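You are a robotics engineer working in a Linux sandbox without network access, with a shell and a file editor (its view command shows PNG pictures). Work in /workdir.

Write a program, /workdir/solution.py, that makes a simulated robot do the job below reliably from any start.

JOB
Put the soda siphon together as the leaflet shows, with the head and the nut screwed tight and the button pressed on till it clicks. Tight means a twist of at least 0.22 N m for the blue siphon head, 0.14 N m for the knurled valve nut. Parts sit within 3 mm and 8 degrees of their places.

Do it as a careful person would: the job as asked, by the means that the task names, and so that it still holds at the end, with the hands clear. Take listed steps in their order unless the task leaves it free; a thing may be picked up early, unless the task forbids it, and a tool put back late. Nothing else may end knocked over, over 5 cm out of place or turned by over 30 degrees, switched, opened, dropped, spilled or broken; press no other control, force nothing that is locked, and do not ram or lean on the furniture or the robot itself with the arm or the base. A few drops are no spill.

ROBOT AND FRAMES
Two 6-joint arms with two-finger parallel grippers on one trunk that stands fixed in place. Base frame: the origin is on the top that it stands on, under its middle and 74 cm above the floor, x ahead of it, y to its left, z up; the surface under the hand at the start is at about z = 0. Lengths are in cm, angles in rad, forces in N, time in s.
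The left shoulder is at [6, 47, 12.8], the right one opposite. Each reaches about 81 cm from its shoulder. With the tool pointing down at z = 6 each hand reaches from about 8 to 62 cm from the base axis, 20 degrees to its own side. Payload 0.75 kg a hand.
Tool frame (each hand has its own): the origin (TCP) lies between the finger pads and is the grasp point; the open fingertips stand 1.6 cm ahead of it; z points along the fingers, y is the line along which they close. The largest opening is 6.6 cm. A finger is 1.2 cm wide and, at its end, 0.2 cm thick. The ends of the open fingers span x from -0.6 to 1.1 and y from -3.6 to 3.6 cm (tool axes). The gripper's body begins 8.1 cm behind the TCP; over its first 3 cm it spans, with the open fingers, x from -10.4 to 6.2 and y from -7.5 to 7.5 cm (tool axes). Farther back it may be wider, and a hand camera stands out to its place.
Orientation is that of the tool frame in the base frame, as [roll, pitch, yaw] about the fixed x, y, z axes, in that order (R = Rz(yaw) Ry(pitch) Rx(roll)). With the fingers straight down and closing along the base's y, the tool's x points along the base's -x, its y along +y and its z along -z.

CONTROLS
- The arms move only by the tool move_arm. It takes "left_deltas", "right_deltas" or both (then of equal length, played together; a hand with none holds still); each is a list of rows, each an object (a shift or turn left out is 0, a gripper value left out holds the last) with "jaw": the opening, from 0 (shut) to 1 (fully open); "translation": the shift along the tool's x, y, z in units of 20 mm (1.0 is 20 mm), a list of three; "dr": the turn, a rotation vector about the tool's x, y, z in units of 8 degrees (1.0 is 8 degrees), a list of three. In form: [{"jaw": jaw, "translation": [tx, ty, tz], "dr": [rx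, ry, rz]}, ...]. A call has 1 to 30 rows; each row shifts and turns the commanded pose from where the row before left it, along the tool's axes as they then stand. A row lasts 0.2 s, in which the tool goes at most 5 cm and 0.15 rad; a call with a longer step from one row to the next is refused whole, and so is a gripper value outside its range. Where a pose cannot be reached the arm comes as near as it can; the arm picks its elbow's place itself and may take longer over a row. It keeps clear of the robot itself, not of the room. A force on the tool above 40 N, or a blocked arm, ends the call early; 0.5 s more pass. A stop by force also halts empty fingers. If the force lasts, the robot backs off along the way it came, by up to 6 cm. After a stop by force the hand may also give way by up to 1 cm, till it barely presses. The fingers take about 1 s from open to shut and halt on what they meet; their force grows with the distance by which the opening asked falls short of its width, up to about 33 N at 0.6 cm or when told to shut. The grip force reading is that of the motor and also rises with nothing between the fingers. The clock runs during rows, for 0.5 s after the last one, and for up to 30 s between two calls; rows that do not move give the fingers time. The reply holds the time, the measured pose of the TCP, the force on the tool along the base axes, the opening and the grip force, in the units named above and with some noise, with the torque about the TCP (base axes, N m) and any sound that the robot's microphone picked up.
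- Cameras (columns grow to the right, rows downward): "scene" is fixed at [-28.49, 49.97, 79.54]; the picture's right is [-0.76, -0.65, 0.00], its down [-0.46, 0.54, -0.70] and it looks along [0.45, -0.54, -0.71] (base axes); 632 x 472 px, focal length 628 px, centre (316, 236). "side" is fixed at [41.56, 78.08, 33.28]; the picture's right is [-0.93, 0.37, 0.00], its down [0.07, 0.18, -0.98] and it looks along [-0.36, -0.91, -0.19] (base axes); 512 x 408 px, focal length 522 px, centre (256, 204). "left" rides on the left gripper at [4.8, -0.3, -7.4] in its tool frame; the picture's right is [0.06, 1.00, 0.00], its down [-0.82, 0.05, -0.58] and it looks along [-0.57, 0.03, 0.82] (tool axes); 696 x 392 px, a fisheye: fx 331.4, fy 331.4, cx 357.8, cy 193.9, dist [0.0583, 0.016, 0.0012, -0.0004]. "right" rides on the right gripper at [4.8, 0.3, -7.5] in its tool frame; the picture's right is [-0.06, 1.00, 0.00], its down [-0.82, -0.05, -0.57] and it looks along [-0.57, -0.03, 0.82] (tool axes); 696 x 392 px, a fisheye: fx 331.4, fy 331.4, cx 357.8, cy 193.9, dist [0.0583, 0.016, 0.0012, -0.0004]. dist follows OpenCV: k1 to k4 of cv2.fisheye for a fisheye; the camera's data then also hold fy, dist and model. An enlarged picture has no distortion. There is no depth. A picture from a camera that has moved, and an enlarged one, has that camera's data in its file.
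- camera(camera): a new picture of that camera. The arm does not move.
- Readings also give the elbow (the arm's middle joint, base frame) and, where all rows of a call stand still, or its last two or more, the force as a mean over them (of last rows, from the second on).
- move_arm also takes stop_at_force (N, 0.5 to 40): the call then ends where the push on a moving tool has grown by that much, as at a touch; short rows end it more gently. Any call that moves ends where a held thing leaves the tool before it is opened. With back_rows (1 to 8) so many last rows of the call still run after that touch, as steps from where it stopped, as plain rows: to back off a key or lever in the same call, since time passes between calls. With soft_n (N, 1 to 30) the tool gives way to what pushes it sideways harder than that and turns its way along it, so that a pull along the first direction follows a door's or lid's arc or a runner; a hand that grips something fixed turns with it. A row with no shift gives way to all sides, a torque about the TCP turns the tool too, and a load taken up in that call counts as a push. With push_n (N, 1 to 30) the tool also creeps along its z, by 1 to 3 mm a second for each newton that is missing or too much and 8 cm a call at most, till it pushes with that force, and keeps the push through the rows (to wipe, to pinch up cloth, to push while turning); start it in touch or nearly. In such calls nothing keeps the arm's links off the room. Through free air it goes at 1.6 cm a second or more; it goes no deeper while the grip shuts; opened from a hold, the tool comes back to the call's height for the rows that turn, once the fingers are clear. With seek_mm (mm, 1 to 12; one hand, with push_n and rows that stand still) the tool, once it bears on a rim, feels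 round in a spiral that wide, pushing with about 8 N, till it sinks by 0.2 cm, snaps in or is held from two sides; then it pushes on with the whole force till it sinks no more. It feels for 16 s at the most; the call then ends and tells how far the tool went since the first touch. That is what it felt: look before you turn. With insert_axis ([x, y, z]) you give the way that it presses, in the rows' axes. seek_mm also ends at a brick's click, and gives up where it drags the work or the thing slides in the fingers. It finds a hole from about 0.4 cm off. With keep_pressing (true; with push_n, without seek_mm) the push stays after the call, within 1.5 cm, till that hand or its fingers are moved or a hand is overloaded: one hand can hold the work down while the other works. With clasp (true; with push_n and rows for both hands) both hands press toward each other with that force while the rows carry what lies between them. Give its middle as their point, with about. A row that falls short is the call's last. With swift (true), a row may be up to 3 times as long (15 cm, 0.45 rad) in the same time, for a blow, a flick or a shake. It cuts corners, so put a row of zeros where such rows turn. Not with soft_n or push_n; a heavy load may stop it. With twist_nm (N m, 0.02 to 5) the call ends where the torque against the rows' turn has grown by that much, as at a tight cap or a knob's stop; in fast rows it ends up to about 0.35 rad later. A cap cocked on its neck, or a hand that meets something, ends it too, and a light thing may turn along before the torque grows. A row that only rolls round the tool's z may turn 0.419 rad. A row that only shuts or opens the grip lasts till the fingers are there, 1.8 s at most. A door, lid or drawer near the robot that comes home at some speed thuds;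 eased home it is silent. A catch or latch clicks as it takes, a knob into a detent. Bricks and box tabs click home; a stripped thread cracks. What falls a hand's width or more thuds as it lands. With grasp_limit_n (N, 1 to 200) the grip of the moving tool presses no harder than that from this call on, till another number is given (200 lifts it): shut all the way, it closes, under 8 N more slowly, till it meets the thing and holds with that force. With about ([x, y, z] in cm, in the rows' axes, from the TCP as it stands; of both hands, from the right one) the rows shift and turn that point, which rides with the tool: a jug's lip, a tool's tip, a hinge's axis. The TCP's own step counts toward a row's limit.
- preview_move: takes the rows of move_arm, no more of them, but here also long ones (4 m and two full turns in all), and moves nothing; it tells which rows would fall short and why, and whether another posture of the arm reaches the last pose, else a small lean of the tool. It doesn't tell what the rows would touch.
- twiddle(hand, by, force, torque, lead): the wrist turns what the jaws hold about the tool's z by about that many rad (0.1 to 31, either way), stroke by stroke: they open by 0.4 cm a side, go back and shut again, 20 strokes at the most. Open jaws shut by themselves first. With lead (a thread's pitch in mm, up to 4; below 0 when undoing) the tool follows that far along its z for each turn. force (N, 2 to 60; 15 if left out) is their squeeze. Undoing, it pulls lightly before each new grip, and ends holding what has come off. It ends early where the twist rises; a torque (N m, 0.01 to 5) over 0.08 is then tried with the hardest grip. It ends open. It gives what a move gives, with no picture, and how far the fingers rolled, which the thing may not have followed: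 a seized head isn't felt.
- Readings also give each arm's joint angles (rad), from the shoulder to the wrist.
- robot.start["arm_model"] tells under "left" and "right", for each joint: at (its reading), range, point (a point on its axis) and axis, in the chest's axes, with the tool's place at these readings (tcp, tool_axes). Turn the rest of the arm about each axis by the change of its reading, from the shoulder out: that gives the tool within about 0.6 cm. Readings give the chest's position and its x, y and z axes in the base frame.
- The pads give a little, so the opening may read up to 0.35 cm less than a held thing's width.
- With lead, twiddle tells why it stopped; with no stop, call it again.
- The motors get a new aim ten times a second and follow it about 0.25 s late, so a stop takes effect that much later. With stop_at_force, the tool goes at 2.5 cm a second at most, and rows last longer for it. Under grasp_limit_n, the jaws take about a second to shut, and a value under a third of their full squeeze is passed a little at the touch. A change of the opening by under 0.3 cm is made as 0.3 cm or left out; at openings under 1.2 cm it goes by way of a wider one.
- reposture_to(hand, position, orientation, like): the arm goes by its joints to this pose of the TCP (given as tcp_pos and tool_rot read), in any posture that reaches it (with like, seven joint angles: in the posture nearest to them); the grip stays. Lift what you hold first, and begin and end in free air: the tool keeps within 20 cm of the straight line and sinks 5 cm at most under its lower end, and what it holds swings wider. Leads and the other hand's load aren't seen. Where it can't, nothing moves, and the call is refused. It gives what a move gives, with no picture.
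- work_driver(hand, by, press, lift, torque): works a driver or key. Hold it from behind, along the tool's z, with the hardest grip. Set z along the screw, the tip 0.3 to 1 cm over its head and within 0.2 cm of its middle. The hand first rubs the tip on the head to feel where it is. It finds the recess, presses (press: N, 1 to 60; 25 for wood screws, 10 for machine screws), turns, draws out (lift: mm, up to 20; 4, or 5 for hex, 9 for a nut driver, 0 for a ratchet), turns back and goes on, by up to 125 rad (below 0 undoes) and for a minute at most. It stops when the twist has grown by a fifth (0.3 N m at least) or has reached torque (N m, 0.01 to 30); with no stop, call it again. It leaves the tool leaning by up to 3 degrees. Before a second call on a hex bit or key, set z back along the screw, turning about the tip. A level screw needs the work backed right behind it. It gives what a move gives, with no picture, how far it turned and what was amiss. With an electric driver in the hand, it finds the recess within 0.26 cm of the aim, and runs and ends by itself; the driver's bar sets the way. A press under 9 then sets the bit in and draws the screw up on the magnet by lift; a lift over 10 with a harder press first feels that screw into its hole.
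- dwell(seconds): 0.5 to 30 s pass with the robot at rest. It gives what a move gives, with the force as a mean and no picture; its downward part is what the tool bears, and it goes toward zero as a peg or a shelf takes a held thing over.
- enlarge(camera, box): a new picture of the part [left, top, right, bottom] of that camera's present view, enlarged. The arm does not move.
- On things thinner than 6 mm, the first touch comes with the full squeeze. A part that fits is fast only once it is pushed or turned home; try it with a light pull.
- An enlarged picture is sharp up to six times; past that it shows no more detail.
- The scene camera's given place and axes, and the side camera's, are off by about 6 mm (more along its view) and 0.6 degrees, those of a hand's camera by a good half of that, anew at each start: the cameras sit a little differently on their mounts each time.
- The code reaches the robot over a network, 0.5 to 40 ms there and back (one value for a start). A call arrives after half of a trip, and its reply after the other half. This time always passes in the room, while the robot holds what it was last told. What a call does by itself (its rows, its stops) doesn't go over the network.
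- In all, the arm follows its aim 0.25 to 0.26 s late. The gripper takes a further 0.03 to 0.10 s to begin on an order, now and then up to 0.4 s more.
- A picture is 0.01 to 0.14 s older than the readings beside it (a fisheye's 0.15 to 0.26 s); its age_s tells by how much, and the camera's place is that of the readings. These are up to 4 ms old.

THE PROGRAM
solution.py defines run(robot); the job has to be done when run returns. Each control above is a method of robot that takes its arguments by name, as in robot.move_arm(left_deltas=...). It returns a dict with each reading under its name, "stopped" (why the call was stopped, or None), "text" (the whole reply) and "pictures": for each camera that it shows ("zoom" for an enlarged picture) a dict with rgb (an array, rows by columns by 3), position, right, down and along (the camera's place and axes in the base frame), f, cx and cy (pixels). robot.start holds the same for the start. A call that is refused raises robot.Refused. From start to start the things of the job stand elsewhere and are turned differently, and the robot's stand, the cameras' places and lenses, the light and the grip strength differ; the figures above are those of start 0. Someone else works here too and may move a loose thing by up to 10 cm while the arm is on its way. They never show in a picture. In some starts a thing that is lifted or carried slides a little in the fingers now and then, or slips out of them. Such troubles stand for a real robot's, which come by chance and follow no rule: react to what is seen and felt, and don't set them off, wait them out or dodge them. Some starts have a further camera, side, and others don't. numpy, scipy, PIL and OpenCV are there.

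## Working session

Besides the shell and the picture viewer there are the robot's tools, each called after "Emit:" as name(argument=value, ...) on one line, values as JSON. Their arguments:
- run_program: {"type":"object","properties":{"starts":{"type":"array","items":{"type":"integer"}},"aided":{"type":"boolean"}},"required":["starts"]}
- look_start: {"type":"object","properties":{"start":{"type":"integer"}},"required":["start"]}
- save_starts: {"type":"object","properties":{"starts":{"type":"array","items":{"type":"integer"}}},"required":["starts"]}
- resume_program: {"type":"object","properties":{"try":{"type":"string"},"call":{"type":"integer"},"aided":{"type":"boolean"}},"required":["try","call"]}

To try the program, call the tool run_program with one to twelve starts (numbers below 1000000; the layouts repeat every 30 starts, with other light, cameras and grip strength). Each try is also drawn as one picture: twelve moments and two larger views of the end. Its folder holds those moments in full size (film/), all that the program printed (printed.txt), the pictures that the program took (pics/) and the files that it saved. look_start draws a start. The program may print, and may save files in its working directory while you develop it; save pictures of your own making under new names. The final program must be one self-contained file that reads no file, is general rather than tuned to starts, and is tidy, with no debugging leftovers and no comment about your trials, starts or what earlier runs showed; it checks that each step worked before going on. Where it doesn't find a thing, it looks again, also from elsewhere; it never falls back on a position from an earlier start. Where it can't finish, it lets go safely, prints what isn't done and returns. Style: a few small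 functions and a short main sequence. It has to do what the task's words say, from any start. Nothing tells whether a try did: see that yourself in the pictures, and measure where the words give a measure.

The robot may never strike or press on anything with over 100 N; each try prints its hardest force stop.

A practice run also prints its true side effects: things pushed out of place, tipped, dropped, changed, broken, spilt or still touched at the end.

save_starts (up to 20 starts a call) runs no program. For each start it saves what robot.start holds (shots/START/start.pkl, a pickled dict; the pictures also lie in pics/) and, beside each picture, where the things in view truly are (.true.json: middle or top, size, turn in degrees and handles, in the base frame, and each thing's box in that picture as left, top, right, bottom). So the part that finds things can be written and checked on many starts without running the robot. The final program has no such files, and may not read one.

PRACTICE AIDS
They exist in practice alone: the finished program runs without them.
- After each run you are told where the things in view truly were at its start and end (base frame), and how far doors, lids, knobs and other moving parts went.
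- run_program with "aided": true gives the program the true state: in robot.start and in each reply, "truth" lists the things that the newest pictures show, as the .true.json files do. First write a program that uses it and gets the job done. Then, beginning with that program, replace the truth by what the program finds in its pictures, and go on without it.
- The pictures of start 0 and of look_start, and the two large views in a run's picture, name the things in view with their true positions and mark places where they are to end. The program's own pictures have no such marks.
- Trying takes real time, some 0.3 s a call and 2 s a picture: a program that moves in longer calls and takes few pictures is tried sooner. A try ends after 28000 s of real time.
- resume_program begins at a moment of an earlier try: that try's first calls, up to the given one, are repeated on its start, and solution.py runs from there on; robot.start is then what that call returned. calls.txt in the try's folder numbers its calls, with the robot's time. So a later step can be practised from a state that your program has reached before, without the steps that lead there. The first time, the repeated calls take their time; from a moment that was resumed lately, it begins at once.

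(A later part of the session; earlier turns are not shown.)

```bash
cd /workdir; ls; wc -l src/*.py dev/*.py; cat b.sh
```

```text
__pycache__
b.sh
ba.py
calls.py
design.py
dev
ed.py
fitk.py
fitl.py
mont.py
off.py
pics
prof.py
runs
shots
solution.py
src
start0
t1.py
t10.py
t11.py
t12.py
t13.py
t2.py
t3.py
t4.py
t5.py
t6.py
t7.py
t8.py
t9.py
v
  158 src/01_kinematics.py
  208 src/02_arm.py
   72 src/03_view.py
   92 src/04_calibrate.py
  253 src/05_shapes.py
   65 src/06_finding.py
  111 src/07_routes.py
  363 src/08_handling.py
  209 src/09_fitting.py
   23 src/10_main.py
    1 dev/cal9.py
   19 dev/cam.py
   22 dev/common.py
    7 dev/cont.py
   16 dev/e1.py
   17 dev/e2.py
    6 dev/e20.py
   26 dev/e21.py
   12 dev/e22.py
   16 dev/e23.py
   24 dev/e24.py
   11 dev/e25.py
    9 dev/e26.py
    5 dev/e27.py
   28 dev/e3.py
   13 dev/e4.py
   19 dev/e5.py
   16 dev/e6.py
   28 dev/e7.py
    2 dev/e8.py
   59 dev/exp_base.py
    1 dev/full.py
   39 dev/harness.py
   37 dev/kin.py
 1987 total
#!/bin/bash
# dev build: src/0*.py + harness + experiment
cd /workdir; cat src/[01]*.py dev/harness.py "$@" > solution.py; python3 -m py_compile solution.py
```

```bash
cd /workdir; cat src/01_kinematics.py src/02_arm.py
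```

```text
"""Assembles a soda siphon: dip tube, seal, head, valve pin, nut and button, in the leaflet's order.

Lengths are in cm, angles in rad, forces in N. Poses are (position, rotation matrix) in the base frame.
"""
import copy
import itertools

import cv2
import numpy as np
from scipy import ndimage
from scipy.spatial.transform import Rotation

UP = np.array([0.0, 0.0, 1.0])


class Trouble(Exception):
    """A step did not work out."""


# ---------------------------------------------------------------- kinematics

SHOULDER = {"left": np.array([6.0, 47.0, 12.8]), "right": np.array([6.0, -47.0, 12.8])}
HANDED = {"left": -1, "right": 1}
JOINT_LOW = np.array([-2.96, -1.75, 0.3, -2.96, -1.75, -2.96])
JOINT_HIGH = np.array([2.96, 1.17, 2.9, 2.96, 2.16, 2.96])


def turn(vector):
    return cv2.Rodrigues(np.asarray(vector, float))[0]


def turn_vector(R):
    return Rotation.from_matrix(R).as_rotvec()


def about_y(angle):
    c, s = np.cos(angle), np.sin(angle)
    return np.array([[c, 0, s], [0, 1, 0], [-s, 0, c]])


def about_z(angle):
    c, s = np.cos(angle), np.sin(angle)
    return np.array([[c, -s, 0], [s, c, 0], [0, 0, 1]])


def unit(v):
    return v / np.linalg.norm(v, axis=-1, keepdims=True)


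def wrap(angle):
    return (angle + np.pi) % (2 * np.pi) - np.pi


def bearing(v):
    return np.arctan2(v[1], v[0])


def at_height(p, z):
    return np.array([p[0], p[1], z])


def apart(a, b):
    """The distance as seen from above."""
    return np.hypot(a[0] - b[0], a[1] - b[1])


def circle(axis, count):
    """Directions evenly spread round an axis."""
    across = unit(np.cross(axis, [0.3, 0.5, 0.1]))
    return np.array([turn(axis * angle) @ across for angle in np.arange(count) * 2 * np.pi / count])


def pointing(heading, lean=0.0):
    """Fingers down, the camera looking toward `heading`; `lean` tips the fingers that way too."""
    return about_z(heading) @ about_y(np.pi - lean)


def chain(side, q):
    """The tool's pose, and a point on and the direction of each joint's axis."""
    s, shoulder = HANDED[side], SHOULDER[side]
    waist = about_z(s * q[0])
    elbow = shoulder + waist @ about_y(q[1]) @ [6.0, 0.0, 30.0]
    forearm = waist @ about_y(q[1] + q[2])
    wrist = elbow + 30.0 * forearm[:, 2]
    rolled = forearm @ about_z(s * q[3])
    R = rolled @ about_y(q[4]) @ about_z(s * q[5])
    points = np.array([shoulder, shoulder, elbow, wrist, wrist, wrist])
    axes = np.array([s * UP, waist[:, 1], waist[:, 1], s * forearm[:, 2], rolled[:, 1], s * R[:, 2]])
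    return wrist + 20.0 * R[:, 2], R, points, axes


def forward(side, q):
    return chain(side, q)[:2]


def jacobian(side, q, point=None):
    """The shift of a point on the tool (the TCP if left out) and the tool's turn, for each joint."""
    p, _, points, axes = chain(side, q)
    return np.hstack([np.cross(axes, (p if point is None else point) - points), axes]).T


def inverse(side, p, R, near=None):
    """The joint angles for a pose, with the wrist as in `near`; None where the arm is too short."""
    s, upper, crook = HANDED[side], np.hypot(6.0, 30.0), np.arctan2(6.0, 30.0)
    w = p - 20.0 * R[:, 2] - SHOULDER[side]
    cosine = (w @ w - upper ** 2 - 900.0) / (60.0 * upper)
    if abs(cosine) > 1:
        return None
    bend = np.arccos(cosine)
    lift = np.arctan2(np.hypot(w[0], w[1]), w[2]) - np.arctan2(30 * np.sin(bend), upper + 30 * cosine) - crook
    M = (about_z(bearing(w)) @ about_y(lift + bend + crook)).T @ R
    q = np.array([s * bearing(w), lift, bend + crook, s * np.arctan2(M[1, 2], M[0, 2]),
                  np.arccos(np.clip(M[2, 2], -1, 1)), s * np.arctan2(M[2, 1], -M[2, 0])])
    if abs(wrap(q[3] - (0.0 if near is None else near[3]))) > np.pi / 2:
        q[3:] = wrap(q[3] + np.pi), -q[4], wrap(q[5] + np.pi)
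    return q


def within_limits(q, margin=0.0):
    return q is not None and bool(np.all(q > JOINT_LOW + margin) and np.all(q < JOINT_HIGH - margin))


def posture(side, p, R):
    """The joint angles for a pose, if it is comfortably within reach and the wrist is well bent."""
    q = inverse(side, p, R)
    return q if within_limits(q, 0.04) and q[4] > 0.3 and q[2] > 0.6 else None


def stance(side, p, R):
    """A pose with the fingers closing level, as bearing and distance from the shoulder, height, swivel and lean."""
    out, heading = p - SHOULDER[side], bearing(R[:, 1]) - np.pi / 2
    lean = np.arctan2(R[:2, 2] @ [np.cos(heading), np.sin(heading)], -R[2, 2])
    return np.array([bearing(out), np.hypot(out[0], out[1]), p[2], wrap(heading - bearing(out)), lean])


def stance_pose(side, numbers):
    direction, distance, z, swivel, lean = numbers
    return at_height(SHOULDER[side], z) + distance * about_z(direction)[:, 0], pointing(direction + swivel, lean)


def gravity_torque(side, q):
    _, R, points, axes = chain(side, q)
    weights = [(7.85, (points[1] + points[2]) / 2, 1), (7.85, (points[2] + points[3]) / 2, 2),
               (8.8, points[3] + R @ [-1.0, 0.0, 8.0], 5)]
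    torque = np.zeros(6)
    for weight, centre, last in weights:
        arms = np.cross(centre - points[:last + 1], -UP)
        torque[:last + 1] += weight * np.sum(arms * axes[:last + 1], axis=1) / 100
    return torque


def eased(steps):
    """Fractions of a move, row by row, that start and end slowly; `steps` rows would do at full speed."""
    n = int(np.ceil(steps)) + (3 if steps > 1 else 1)
    speed = np.minimum(np.minimum(np.arange(1, n + 1) / 2, np.arange(n, 0, -1) / 3), 1.0)
    return np.cumsum(speed) / speed.sum()


# ---------------------------------------------------------------- the arms

OPEN = 6.6
STIFFNESS = np.array([43.0, 265.0, 227.0, 10.0, 37.0, 10.4])  # of the joints, N m / rad
FIRMNESS = 22.0  # of a hand that presses down, N / cm


class Arm:
    """One arm. Joint angles and poses are the true ones: the readings plus the calibrated offsets."""

    def __init__(self, robot, side):
        self.robot, self.side = robot, side
        self.offsets = np.zeros(6)
        self.mount = np.zeros(6)  # the camera's shift and turn on its mount, tool axes
        self.way = np.zeros(6)  # which way each joint last went
        self.held = None  # the part in the hand, in the tool's frame
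        self.load = 0.0  # the downward force on the hand
        self.wall = 54.5  # how far out to its side the arm may go
        self.heard = ""
        self.note(robot.start)
        self.goal = self.q
        self.aim = self.q  # what the motors are told
        self.reposture(self.aim)

    def note(self, reply):
        self.reply = reply
        R = Rotation.from_euler("xyz", reply[self.side + "_tool_rot"]).as_matrix()
        near = np.delete(reply[self.side + "_joint angles"], 2)
        self.read = inverse(self.side, np.array(reply[self.side + "_tcp_pos"]), R, near)
        if self.read is None or np.abs(self.read - near).max() > 0.02:
            self.read = near
        self.opening = reply[self.side + "_opening"]
        self.strain = np.linalg.norm(reply[self.side + "_force"])
        self.torque = -R[:, 2] @ reply[self.side + "_moment"]
        self.heard += reply.get("heard") or ""

    def order(self, control, **arguments):
        try:
            self.note(control(**arguments))
        except self.robot.Refused as refusal:
            raise Trouble(f"the {self.side} arm refused a move: {refusal}") from None

    @property
    def q(self):
        return self.read + self.offsets

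    @property
    def pose(self):
        return forward(self.side, self.q)

    @property
    def push(self):
        """The force with which the hand presses down, going by how far it stays above its goal."""
        return FIRMNESS * (self.pose[0][2] - forward(self.side, self.goal)[0][2])

    @property
    def carried(self):
        """The part in the hand, in the base frame."""
        return self.held.moved(*self.pose[::-1])

    def recalibrate(self, offsets, mount):
        self.aim, self.goal = self.aim + offsets - self.offsets, self.goal + offsets - self.offsets
        self.offsets, self.mount = offsets, mount

    def lag(self, q):
        """How far the aim has to lie beyond a joint's goal: against sag, and against friction each way."""
        g = gravity_torque(self.side, q)
        carried = jacobian(self.side, q)[2] * self.load / 100 / STIFFNESS
        sag = np.array([0, -2.8 * g[1] - 2, -7, 0, -6 * g[4], 0]) / 1000 + carried
        return sag, np.array([3.5, 9.5 + abs(g[1]), 8.5, 3, 5, 3.5]) / 1000

    def reposture(self, aim):
        """Tells the motors an absolute aim, which makes it known again after a stop."""
        p, R = forward(self.side, aim - self.offsets)
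        self.order(self.robot.reposture_to, hand=self.side, position=p.tolist(),
                   orientation=Rotation.from_matrix(R).as_euler("xyz").tolist(),
                   like=np.insert(aim - self.offsets, 2, 0.0).tolist())
        self.aim = aim

    def rows(self, aims):
        """The rows of move_arm that lead through these aims."""
        rows, (p0, R0) = [], forward(self.side, self.aim - self.offsets)
        for aim in aims:
            p1, R1 = forward(self.side, aim - self.offsets)
            rows.append({"translation": (R0.T @ (p1 - p0) / 2).tolist(),
                         "dr": (np.degrees(turn_vector(R0.T @ R1)) / 8).tolist()})
            p0, R0 = p1, R1
        return rows

    def send(self, aims, width=None, **options):
        """Moves through the aims, a row each, or more where a row would be too long."""
        steps, aims = zip([self.aim, *aims], aims), []
        for a, b in steps:
            (p0, R0), (p1, R1) = forward(self.side, a - self.offsets), forward(self.side, b - self.offsets)
            count = int(max(np.linalg.norm(p1 - p0) / 4.5, np.linalg.norm(turn_vector(R0.T @ R1)) / 0.144)) + 1
            aims.extend(np.linspace(a, b, count + 1)[1:])
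        for first in range(0, len(aims), 30):
            part = aims[first:first + 30]
            rows = self.rows(part)
            if width is not None:
                rows[0]["jaw"] = float(np.clip(width / OPEN, 0, 1))
            self.order(self.robot.move_arm, **{self.side + "_deltas": rows}, **options)
            self.aim = part[-1]
            if self.reply["stopped"]:
                self.aim = self.goal = self.q
                raise Trouble(f"the {self.side} arm was stopped: {self.reply['stopped']}")

    def follow(self, path, width=None, **options):
        """Goes along a path of joint angles, leading each joint by its lag."""
        aims, turned_at = [], self.q
        for q in path:
            ahead = q - turned_at
            self.way = np.where(np.abs(ahead) > 0.0015, np.sign(ahead), self.way)
            turned_at = np.where(ahead * self.way > 0, q, turned_at)
            sag, friction = self.lag(q)
            aims.append(q + sag + self.way * friction)
        self.goal = path[-1]
        self.send(aims, width, **options)

    def swing_path(self, start, end, pace=1.0):
        reach = np.linalg.norm(forward(self.side, end)[0] - forward(self.side, start)[0])
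        change = np.abs(end - start)
        steps = max(reach / 2.5, (change[0] + abs(sum((end - start)[[1, 2, 4]])) + change[3] + change[5]) / 0.115,
                    change[:3].max() / 0.055) / pace
        return [start + (end - start) * f for f in eased(steps)]

    def line_path(self, start, p, R, speed=8.0):
        """A straight way for the tool, at `speed` cm/s; None if the joints don't allow it."""
        p0, R0 = forward(self.side, start)
        swivel = turn_vector(R0.T @ R)
        path = [start]
        for f in eased(max(np.linalg.norm(p - p0) / (0.2 * speed), np.linalg.norm(swivel) / 0.1)):
            q = inverse(self.side, p0 + (p - p0) * f, R0 @ turn(swivel * f), path[-1])
            if not within_limits(q, -0.03) or np.abs(q - path[-1]).max() > 0.5:
                return None
            path.append(q)
        return path[1:]

    def line(self, p, R=None, speed=8.0, width=None, **options):
        path = self.line_path(self.goal, p, forward(self.side, self.goal)[1] if R is None else R, speed)
        if path is None:
            raise Trouble(f"the {self.side} arm can't reach {np.round(p, 1)}")
        self.follow(path, width, **options)

    def settle(self, tolerance=0.04, tries=6):
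        """Nudges the joints that friction has left off their goal, till the tool is within the tolerance."""
        for _ in range(tries):
            miss = self.goal - self.q
            twist = jacobian(self.side, self.q) @ miss
            if np.linalg.norm(twist[:3]) < tolerance and np.linalg.norm(twist[3:]) < max(0.012, tolerance / 10):
                break
            sag, friction = self.lag(self.goal)
            now, off = self.aim - self.q, np.abs(miss) > 0.0009
            edge = sag + 0.8 * np.sign(miss) * friction
            lead = np.where(miss > 0, np.maximum(now, edge), np.minimum(now, edge))
            aim = np.where(off, self.goal + np.clip(lead, sag - 3 * friction, sag + 3 * friction), self.aim)
            self.way = np.where(off, np.sign(miss), self.way)
            self.send([(self.aim + aim) / 2, aim])
        return np.linalg.norm(forward(self.side, self.goal)[0] - self.pose[0])

    def press(self, force, floor=0.0):
        """Goes straight down till the hand stands and bears this force; False if the TCP gets to the floor first."""
        p, sunk = forward(self.side, self.goal)[0], 0.0
        for _ in range(30):
            z = self.pose[0][2]
            if z < floor:
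                break
            if sunk < 0.1 and self.push > force - 1.5 or self.strain > 35:
                return True
            p = p - np.clip((force - self.push) / FIRMNESS, 0.1, 0.4) * UP
            self.line(p, speed=4)
            sunk = z - self.pose[0][2]
            log(f"[{P.n}] press {force} z {self.pose[0][2]:.2f} e {self.pose[0] - p} push {self.push:.0f} F {self.reply[self.side + '_force']}")
        return False

    def ease_off(self):
        """Takes the push and the twist off the hand, where it is."""
        self.load, self.goal = 0.0, self.q
        self.send([self.goal + self.lag(self.goal)[0]])

    def jaws(self, width, limit=200):
        """Opens or shuts the fingers to a width, waits for them, and returns the opening."""
        self.send([self.aim] * 4, width, grasp_limit_n=limit)
        for _ in range(4 if limit < 8 else 0):
            before = self.opening
            self.send([self.aim] * 3)
            if abs(self.opening - before) < 0.05:
                break
        return self.opening

    def look(self):
        self.wide = View(self.robot.camera(camera=self.side)["pictures"][self.side], self)
        return self.wide

    def zoom(self, point, span):
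        """An enlarged picture that shows a ball `span` wide round a point; None if that is out of view."""
        lens = self.wide
        lens.read = self.read
        lens.place(self.offsets, self.mount)
        (u, v), (height, width) = lens.project(point), lens.rgb.shape[:2]
        if not (0 < u < width and 0 < v < height):
            return None
        half = np.clip(lens.focal[0] * span / 2 / np.linalg.norm(point - lens.c), height / 12, height / 2)
        u, v = np.clip(u, half, width - half), np.clip(v, half, height - half)
        box = [int(np.ceil(u - half)), int(np.ceil(v - half)), int(u + half), int(v + half)]
        return View(self.robot.enlarge(camera=self.side, box=box)["pictures"]["zoom"], self)
```

```bash
cd /workdir; cat src/08_handling.py
```

```text
# ---------------------------------------------------------------- looking, picking up and putting down

SEATS = {"bottle": 0.0, "tube": 1.5, "seal": 18.0, "head": 16.0, "pin": 20.2, "nut": 21.4, "button": 23.87}
GRIP_HEIGHT = {"bottle": 16.2, "tube": 17.45, "seal": 0.72, "head": 1.35, "pin": 3.7, "nut": 1.1, "button": 0.95}
GRIP_WIDTH = {"bottle": 3.5, "tube": 1.2, "seal": 2.8, "head": 4.8, "pin": 0.6, "nut": 3.1, "button": 2.6}
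GRIP_FORCE = {"seal": 5}
PADS = np.array([0.0, 0.0, 1.0])  # where a part is gripped, tool frame
IN_BLOCK = {"tube": 0.4, "pin": 4.0}  # heights at which these stand in their block
LYING = {"head": (1.83, 3.1), "nut": (1.57, 1.56), "button": (1.57, 1.3)}  # tilt, and height of the underside's middle
RIGHTING_LEANS = (-0.72, 0.92)  # as far as the tool can lean close above the table
COLOURS = {"tube": "pale", "seal": "red", "head": "blue", "pin": "brass", "nut": "pale", "button": "red"}


class Bench:
    """The two arms, and what is known of the things on the table."""

    def __init__(self, robot):
        self.arms = [Arm(robot, side) for side in SHOULDER]
        self.main, self.helper = self.arms
        self.fixtures = np.vstack([MAST, PLINTHS])
        self.parts = {}
        self.spout = None  # the way it points, once the head is on

    def other(self, arm):
        return self.arms[1 - self.arms.index(arm)]

    def balls(self, without=None):
        return np.vstack([self.fixtures] + [part.balls() for name, part in self.parts.items() if name != without])

    def back_off(self, arm):
        """Takes a hand straight out from among things: up with a part in it, otherwise back along the fingers."""
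        (p, R), balls = forward(arm.side, arm.goal), self.balls()
        if clearance(arm, arm.goal, balls, arm.held) < 0.3:
            ends = p + np.arange(22)[:, None] * (-R[:, 2] if arm.held is None else UP)
            gaps = [clearance(arm, inverse(arm.side, end, R), balls, arm.held) for end in ends]
            arm.line(ends[np.argmax(np.minimum(gaps, 1.0))], speed=6)

    def move(self, arm, p, R, speed):
        self.back_off(arm)
        arm.follow(route(arm, p, R, np.vstack([self.balls(), arm_balls(self.other(arm))]), speed) or [arm.goal])

    def park(self, arm):
        if np.abs(arm.goal - PARK).max() > 0.01:
            self.move(arm, *forward(arm.side, PARK), 14)

    def travel(self, arm, p, R, speed=14):
        self.park(self.other(arm))
        self.move(arm, p, R, speed)
        arm.reposture(arm.aim)


def survey(bench):
    """Looks the table over from high up with both hands: calibrates them, and finds all things roughly."""
    views = []
    for arm in bench.arms:
        arm.follow(arm.swing_path(arm.goal, PARK))
    for arm in bench.arms:
        for q in SURVEY:
            arm.follow(arm.swing_path(arm.goal, q))
            arm.send([arm.aim])
            views.append(arm.look())
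        arm.follow(arm.swing_path(arm.goal, PARK))
        learn_colours(arm, views[-len(SURVEY):])
    calibrate(bench.arms, views)
    spot_parts(bench, views, LOOKS)
    tube, pin = bench.parts["tube"].p, bench.parts["pin"].p
    bench.fixtures = np.vstack([MAST, PLINTHS, leaflet_balls(views), balls_along(at_height(tube, 2), at_height(pin, 2), 3.4)])
    bench.main, bench.helper = sorted(bench.arms, key=lambda arm: apart(SHOULDER[arm.side], tube))
    bench.main.wall = np.inf


def spot_parts(bench, views, names):
    """Notes the likeliest place of each of these parts, where none of the others stands."""
    found = []
    for name in names:
        places = [place for place, _ in likely_places(views, LOOKS[name], Plan(0.5, (-10, -42), (46, 42)), 4)
                  if all(apart(place, part.p) > part.shape.radius + SHAPES[name].radius for part in found)]
        if not places:
            raise Trouble(f"the {name} is not to be seen")
        bench.parts[name] = Part(name, at_height(places[0], IN_BLOCK.get(name, 0.0)))
        found.append(bench.parts[name])


def resting_poses(part, place):
    """The ways in which a part may stand or lie at a place."""
    name = part.name
    yield Part(name, at_height(place, IN_BLOCK.get(name, 0.0)), layers=part.layers)
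    if name in ("nut", "button"):
        yield Part(name, at_height(place, part.height), -UP)
    if name in LYING:
        tilt, z = LYING[name]
        for heading in np.arange(12) * np.pi / 6:
            axis = about_z(heading) @ about_y(tilt) @ UP
            yield Part(name, at_height(place - 0.42 * part.height * axis, z), axis)


def focus(part):
    """The point to enlarge round, and how widely."""
    if part.name in ("bottle", "tube"):
        return part.at(part.height - 1.5), 7.0
    return part.middle, 2.5 + 1.3 * max(part.height, 2 * part.shape.radius)


def refit(view, part, blockers, shift=0.5, swivel=0.1):
    """Fits a part that rests somewhere near where it is thought to."""
    lying = 0.5 < part.tilt < 2.6
    return fit(view, part, loose([shift, shift, 0.1 if lying else 0.04], [0.02, 0.02, swivel] if lying else 0.0), blockers)


def confirmed(view, part):
    """Whether a fitted part is really there, by its edges and its colour."""
    if part.name in COLOURS:
        inside = [part.at(z) + 0.7 * r * circle(part.axis, 6) for r, z in part.shape.corners if r > 0]
        tint, shown = view.sample(np.dstack([colour(view, COLOURS[part.name]), np.ones(view.rgb.shape[:2], np.float32)]),
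                                  np.array(inside)).sum(axis=(0, 1))
        log("   colour %.2f" % (tint / (shown + 0.1)))
        return part.quality > 0.4 and tint > 0.35 * shown
    return part.quality > 0.4


def find_spout(view, part):
    """The way the head's spout points: that in which the picture is the most like steel."""
    ways = circle(part.axis, 72)
    lines = np.array([part.spout_line(way) for way in ways])
    steel = view.sample(colour(view, "pale") * view.arm.unhidden, lines).mean(axis=1) * (lines[..., 2].min(axis=1) > 0)
    return ways[np.argmax(ndimage.gaussian_filter1d(steel, 1.5, mode="wrap"))]


def viewpoints(bench, point):
    """Poses from which a hand looks down on a point from a little way off, the easier ones first."""
    options, balls = [], bench.balls()
    for arm, swivel, lean, distance in itertools.product(bench.arms, np.arange(-3, 4) * 0.8, (0, -0.4, 0.4), (11, 16)):
        R = pointing(bearing(point - SHOULDER[arm.side]) + swivel, lean)
        p = point - R @ [-0.2 * distance, 0, distance]
        sight = segment_distance(balls[:, :3], p + R @ [4.8, 0, -7.4], point) - balls[:, 3]
        hidden = (sight < 1.5) & (np.hypot(*(balls[:, :2] - point[:2]).T) > 5)
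        if arm.held is None and not hidden.any() and clearance(arm, posture(arm.side, p, R), balls) > 2:
            effort = abs(swivel) / 2 + 2 * abs(lean) + distance / 10 + max(apart(point, SHOULDER[arm.side]) - 45, 0) / 5
            options.append((effort + 0.5 * (arm is bench.helper), arm, p, R))
    return [option[1:] for option in sorted(options, key=lambda option: option[0])]


def find(bench, name):
    """Looks closely at where a part was last seen, and round about; notes how it stands or lies there."""
    known = bench.parts[name]
    for arm, p, R in viewpoints(bench, focus(known)[0])[:9:4]:
        bench.travel(arm, p, R)
        wide = arm.look()
        near = Plan(0.4, known.middle[:2] - 14, known.middle[:2] + 14)
        others = [Fingers(arm)] + [part for part in bench.parts.values() if part is not known]
        places = [place for place, likeness in likely_places([wide], LOOKS[name], near, 2) if likeness > 0.03]
        for place in [known.middle] + places:
            guesses = list(resting_poses(known, place))
            view = arm.zoom(*focus(guesses[0]))
            if view is None:
                continue
            part = max((refit(view, guess, others, 0.7, 0.2) for guess in guesses), key=lambda part: part.quality)
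            log("find", name, P.n, place, part.p, part.axis, round(part.quality, 2), terr(part))
            if confirmed(view, part):
                if name == "head":
                    part.spout = find_spout(wide, part)
                bench.parts[name] = part
                return part
    raise Trouble(f"the {name} is not where it was")


def grip_pose(part, heading, lean):
    R = pointing(heading, lean)
    point = part.at(GRIP_HEIGHT[part.name])
    if part.tilt < 0.5:
        point = point + 0.6 * (np.cos(lean) + abs(np.sin(lean)) - 1) * UP
    return point - R @ PADS, R


def standoff(part):
    """From how far back along the fingers a part is approached."""
    return 8.5 if part.name == "head" else 5.0


def best_heading(bench, arm, part, lean):
    """The heading in which the arm best takes a part at this lean; None if there is no room for any."""
    outward, balls, options = bearing(part.p - SHOULDER[arm.side]), bench.balls(without=part.name), []
    if part.tilt < 0.5:
        headings = [heading for heading in outward + np.arange(-12, 13) * 0.235
                    if part.spout is None or abs(pointing(heading)[:, 1] @ part.spout) < 0.4]
    else:
        headings = [bearing(part.axis) + turn for turn in (0, np.pi) if lean * np.cos(turn) <= 0]
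    for heading in headings:
        p, R = grip_pose(part, heading, lean)
        gap = min(clearance(arm, posture(arm.side, p + shift, R), balls)
                  for shift in (0, 3 * UP, -standoff(part) / 2 * R[:, 2], -standoff(part) * R[:, 2]))
        if gap > 0.6:
            options.append((min(gap, 2.5) - 0.3 * abs(wrap(heading - outward)), heading))
    return max(options)[1] if options else None


def in_hand(part, p, R):
    return part.moved(R.T, -R.T @ p)


def upright_lean(held):
    """The lean of the tool at which the part in it is upright."""
    return np.arctan2(-held.axis[0], -held.axis[2])


def grip(arm, part, p, R):
    arm.line(p, R, speed=4)
    arm.settle(0.1, 3)
    show(arm, "at grip")
    if abs(arm.jaws(0, GRIP_FORCE.get(part.name, 200)) - GRIP_WIDTH[part.name]) > 0.45:
        raise Trouble(f"the fingers missed the {part.name}")
    show(arm, "gripped")
    held = in_hand(part, *arm.pose)
    arm.held = held.moved(np.eye(3), [0, -held.at(GRIP_HEIGHT[part.name])[1], 0])


def pick(bench, arm, name, heading, lean):
    """Takes a part up, looking at it again on the way down."""
    part = seen = bench.parts[name]
    p, R = grip_pose(part, heading, lean)
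    bench.travel(arm, p - standoff(part) * R[:, 2], R)
    for last in (False, True):
        view = arm.zoom(*focus(seen))
        seen = refit(view, seen.moved(np.eye(3), (part.p - seen.p) * UP), [Fingers(arm)], 0.4)
        log("pick", name, P.n, arm.side, round(heading, 2), lean, seen.p, seen.p - part.p, round(seen.quality, 2), terr(seen))
        if not confirmed(view, seen):
            raise Trouble(f"the {name} is no longer where it was")
        swivel = wrap(bearing(seen.axis) - bearing(part.axis)) if part.tilt > 0.5 else 0
        p, R = grip_pose(seen, heading + swivel, lean)
        if not last:
            arm.line(p - standoff(part) / 2 * R[:, 2], R, speed=6)
            arm.send([arm.aim])
    grip(arm, seen, p, R)
    arm.load = 5.5 if name == "bottle" else 0.0
    del bench.parts[name]
    arm.line(p + (6.5 if name == "tube" else 3.0) * UP, speed=4)
    show(arm, "lifted")


def let_go(arm, back):
    """Opens the hand where it is, and draws it back along the fingers."""
    arm.ease_off()
    arm.held = None
    arm.jaws(OPEN)
    p, R = arm.pose
    arm.line(p - back * R[:, 2])


def settled(part):
    """The part as it comes to rest when let go on the table."""
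    spout = None if part.spout is None else unit(part.spout * [1, 1, 0])
    return part if part.tilt > 0.5 else Part(part.name, at_height(part.p, 0), UP, part.layers, spout)


def put(bench, arm, p, R):
    held = arm.held
    bench.travel(arm, p + 3 * UP, R, speed=10)
    arm.line(p + 0.5 * UP, speed=4)
    arm.load = 0.0
    arm.press(7, p[2] - 0.1)
    show(arm, "put")
    bench.parts[held.name] = settled(arm.carried)
    let_go(arm, standoff(held))


def leans(part):
    return (0, 0.3, -0.3, 0.55, -0.55) if part.tilt < 0.5 else (*RIGHTING_LEANS, 0, 0.4, -0.4)


def takeable(bench, part, arms, leans):
    return any(best_heading(bench, arm, part, lean) is not None for lean in leans for arm in arms)


def ready(bench, part):
    """Whether the main arm can work on a part from above where it is. The bottle has to leave room
    for the hand to turn over it, and for each other part to be taken when its turn comes."""
    if part.tilt > 0.5 or not takeable(bench, part, [bench.main], [0]):
        return False
    if part.name != "bottle":
        return True
    if not 25 < apart(part.p, SHOULDER[bench.main.side]) < 39.5 or apart(part.p, (-3, 0)) < 16.5:
        return False
    trial = copy.copy(bench)
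    trial.parts = dict(bench.parts, bottle=Part("bottle", part.p))
    for name in [name for name in SEATS if name in bench.parts][1:]:
        other = trial.parts[name]
        if not takeable(trial, other, *(([bench.main], [0]) if name in IN_BLOCK else (bench.arms, leans(other)))):
            return False
        trial.parts["bottle"].layers[trial.parts.pop(name).name] = SEATS[name]
    return True


def spot_faults(bench, part, spots):
    """How ill each spot suits a part: by crowding, by lying off the main arm's best range, and by being far."""
    balls = bench.balls(without=part.name)
    balls = balls[balls[:, 2] - balls[:, 3] < 6]
    room = (np.linalg.norm(spots[:, None, :2] - balls[:, :2], axis=-1) - balls[:, 3]).min(axis=1)
    reach, way, middle = (np.linalg.norm((spots - point)[:, :2], axis=1)
                          for point in (SHOULDER[bench.main.side], part.p, [17, 0, 0]))
    if part.name == "bottle":
        faults = np.maximum(11 - room, 0) + np.maximum(np.abs(reach - 33) - 4, 0) + 0.6 * np.maximum(19 - middle, 0)
        return faults + 0.05 * way + 100 * (room < 6.3)
    needed = 6.5 if part.name == "head" else 4.0
    return np.maximum(needed + 3 - room, 0) + np.maximum(np.abs(reach - 38) - 10, 0) + 0.2 * way + 100 * (room < needed)


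def setting_poses(bench, arm, held, spot, lean):
    """The poses in which the arm has room to set what it holds down on a spot, at this lean."""
    balls = bench.balls(without=held.name)
    for swivel in sorted(np.arange(-5, 6) * 0.5, key=abs):
        R = pointing(bearing(spot - SHOULDER[arm.side]) + swivel, lean)
        turned = held.moved(R, 0)
        p = at_height(spot - turned.middle, -turned.lowest)
        if all(clearance(arm, posture(arm.side, p + shift, R), balls) > 1
               for shift in (0, 3 * UP, -standoff(held) * R[:, 2])):
            yield p, R


def best_move(bench, part):
    """The best way to set a part down so that it is ready, or nearer to being so: the arm, its grip and last pose."""
    spots = Plan(1.5, (2, -36), (28, 37)).level(0.0).reshape(-1, 3)
    faults, best, tested = spot_faults(bench, part, spots), (np.inf,), {}
    for lean, arm in itertools.product(leans(part), bench.arms):
        heading = best_heading(bench, arm, part, lean)
        if heading is None:
            continue
        held = in_hand(part, *grip_pose(part, heading, lean))
        end_lean = np.clip(upright_lean(held), *RIGHTING_LEANS)
        lying = abs(end_lean - upright_lean(held)) > 0.25
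        reach = np.linalg.norm((spots - SHOULDER[arm.side])[:, :2], axis=1)
        costs = faults + np.maximum(reach - 47, 0) + 3 * abs(lean) + 40 * lying
        for k in np.argsort(costs)[:60]:
            if costs[k] >= best[0]:
                break
            for p, R in itertools.islice(setting_poses(bench, arm, held, spots[k], lean if lying else end_lean), 1 + 10 * lying):
                if lying:
                    good = takeable(bench, held.moved(R, p), bench.arms, RIGHTING_LEANS)
                else:
                    good = tested[k] = tested[k] if k in tested else ready(bench, settled(held.moved(R, p)))
                cost = costs[k] + (0 if good else 20 + 20 * (apart(spots[k], part.middle) < 5))
                best = min(best, (cost, arm, (heading, lean), (p, R)), key=lambda move: move[0])
    if len(best) == 1:
        raise Trouble(f"neither arm has room to move the {part.name}")
    return best[1:]


def bring(bench, name):
    """Finds a part, and moves it till it stands ready for the main arm."""
    for _ in range(5):
        part = find(bench, name)
        if ready(bench, part):
            return part
        arm, hold, pose = best_move(bench, part)
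        log("move", name, arm.side, hold, pose[0], stance(arm.side, *pose))
        pick(bench, arm, name, *hold)
        put(bench, arm, *pose)
    raise Trouble(f"the {name} can't be brought to the main arm")


def fetch(bench, name):
    pick(bench, bench.main, name, best_heading(bench, bench.main, bring(bench, name), 0), 0)
```

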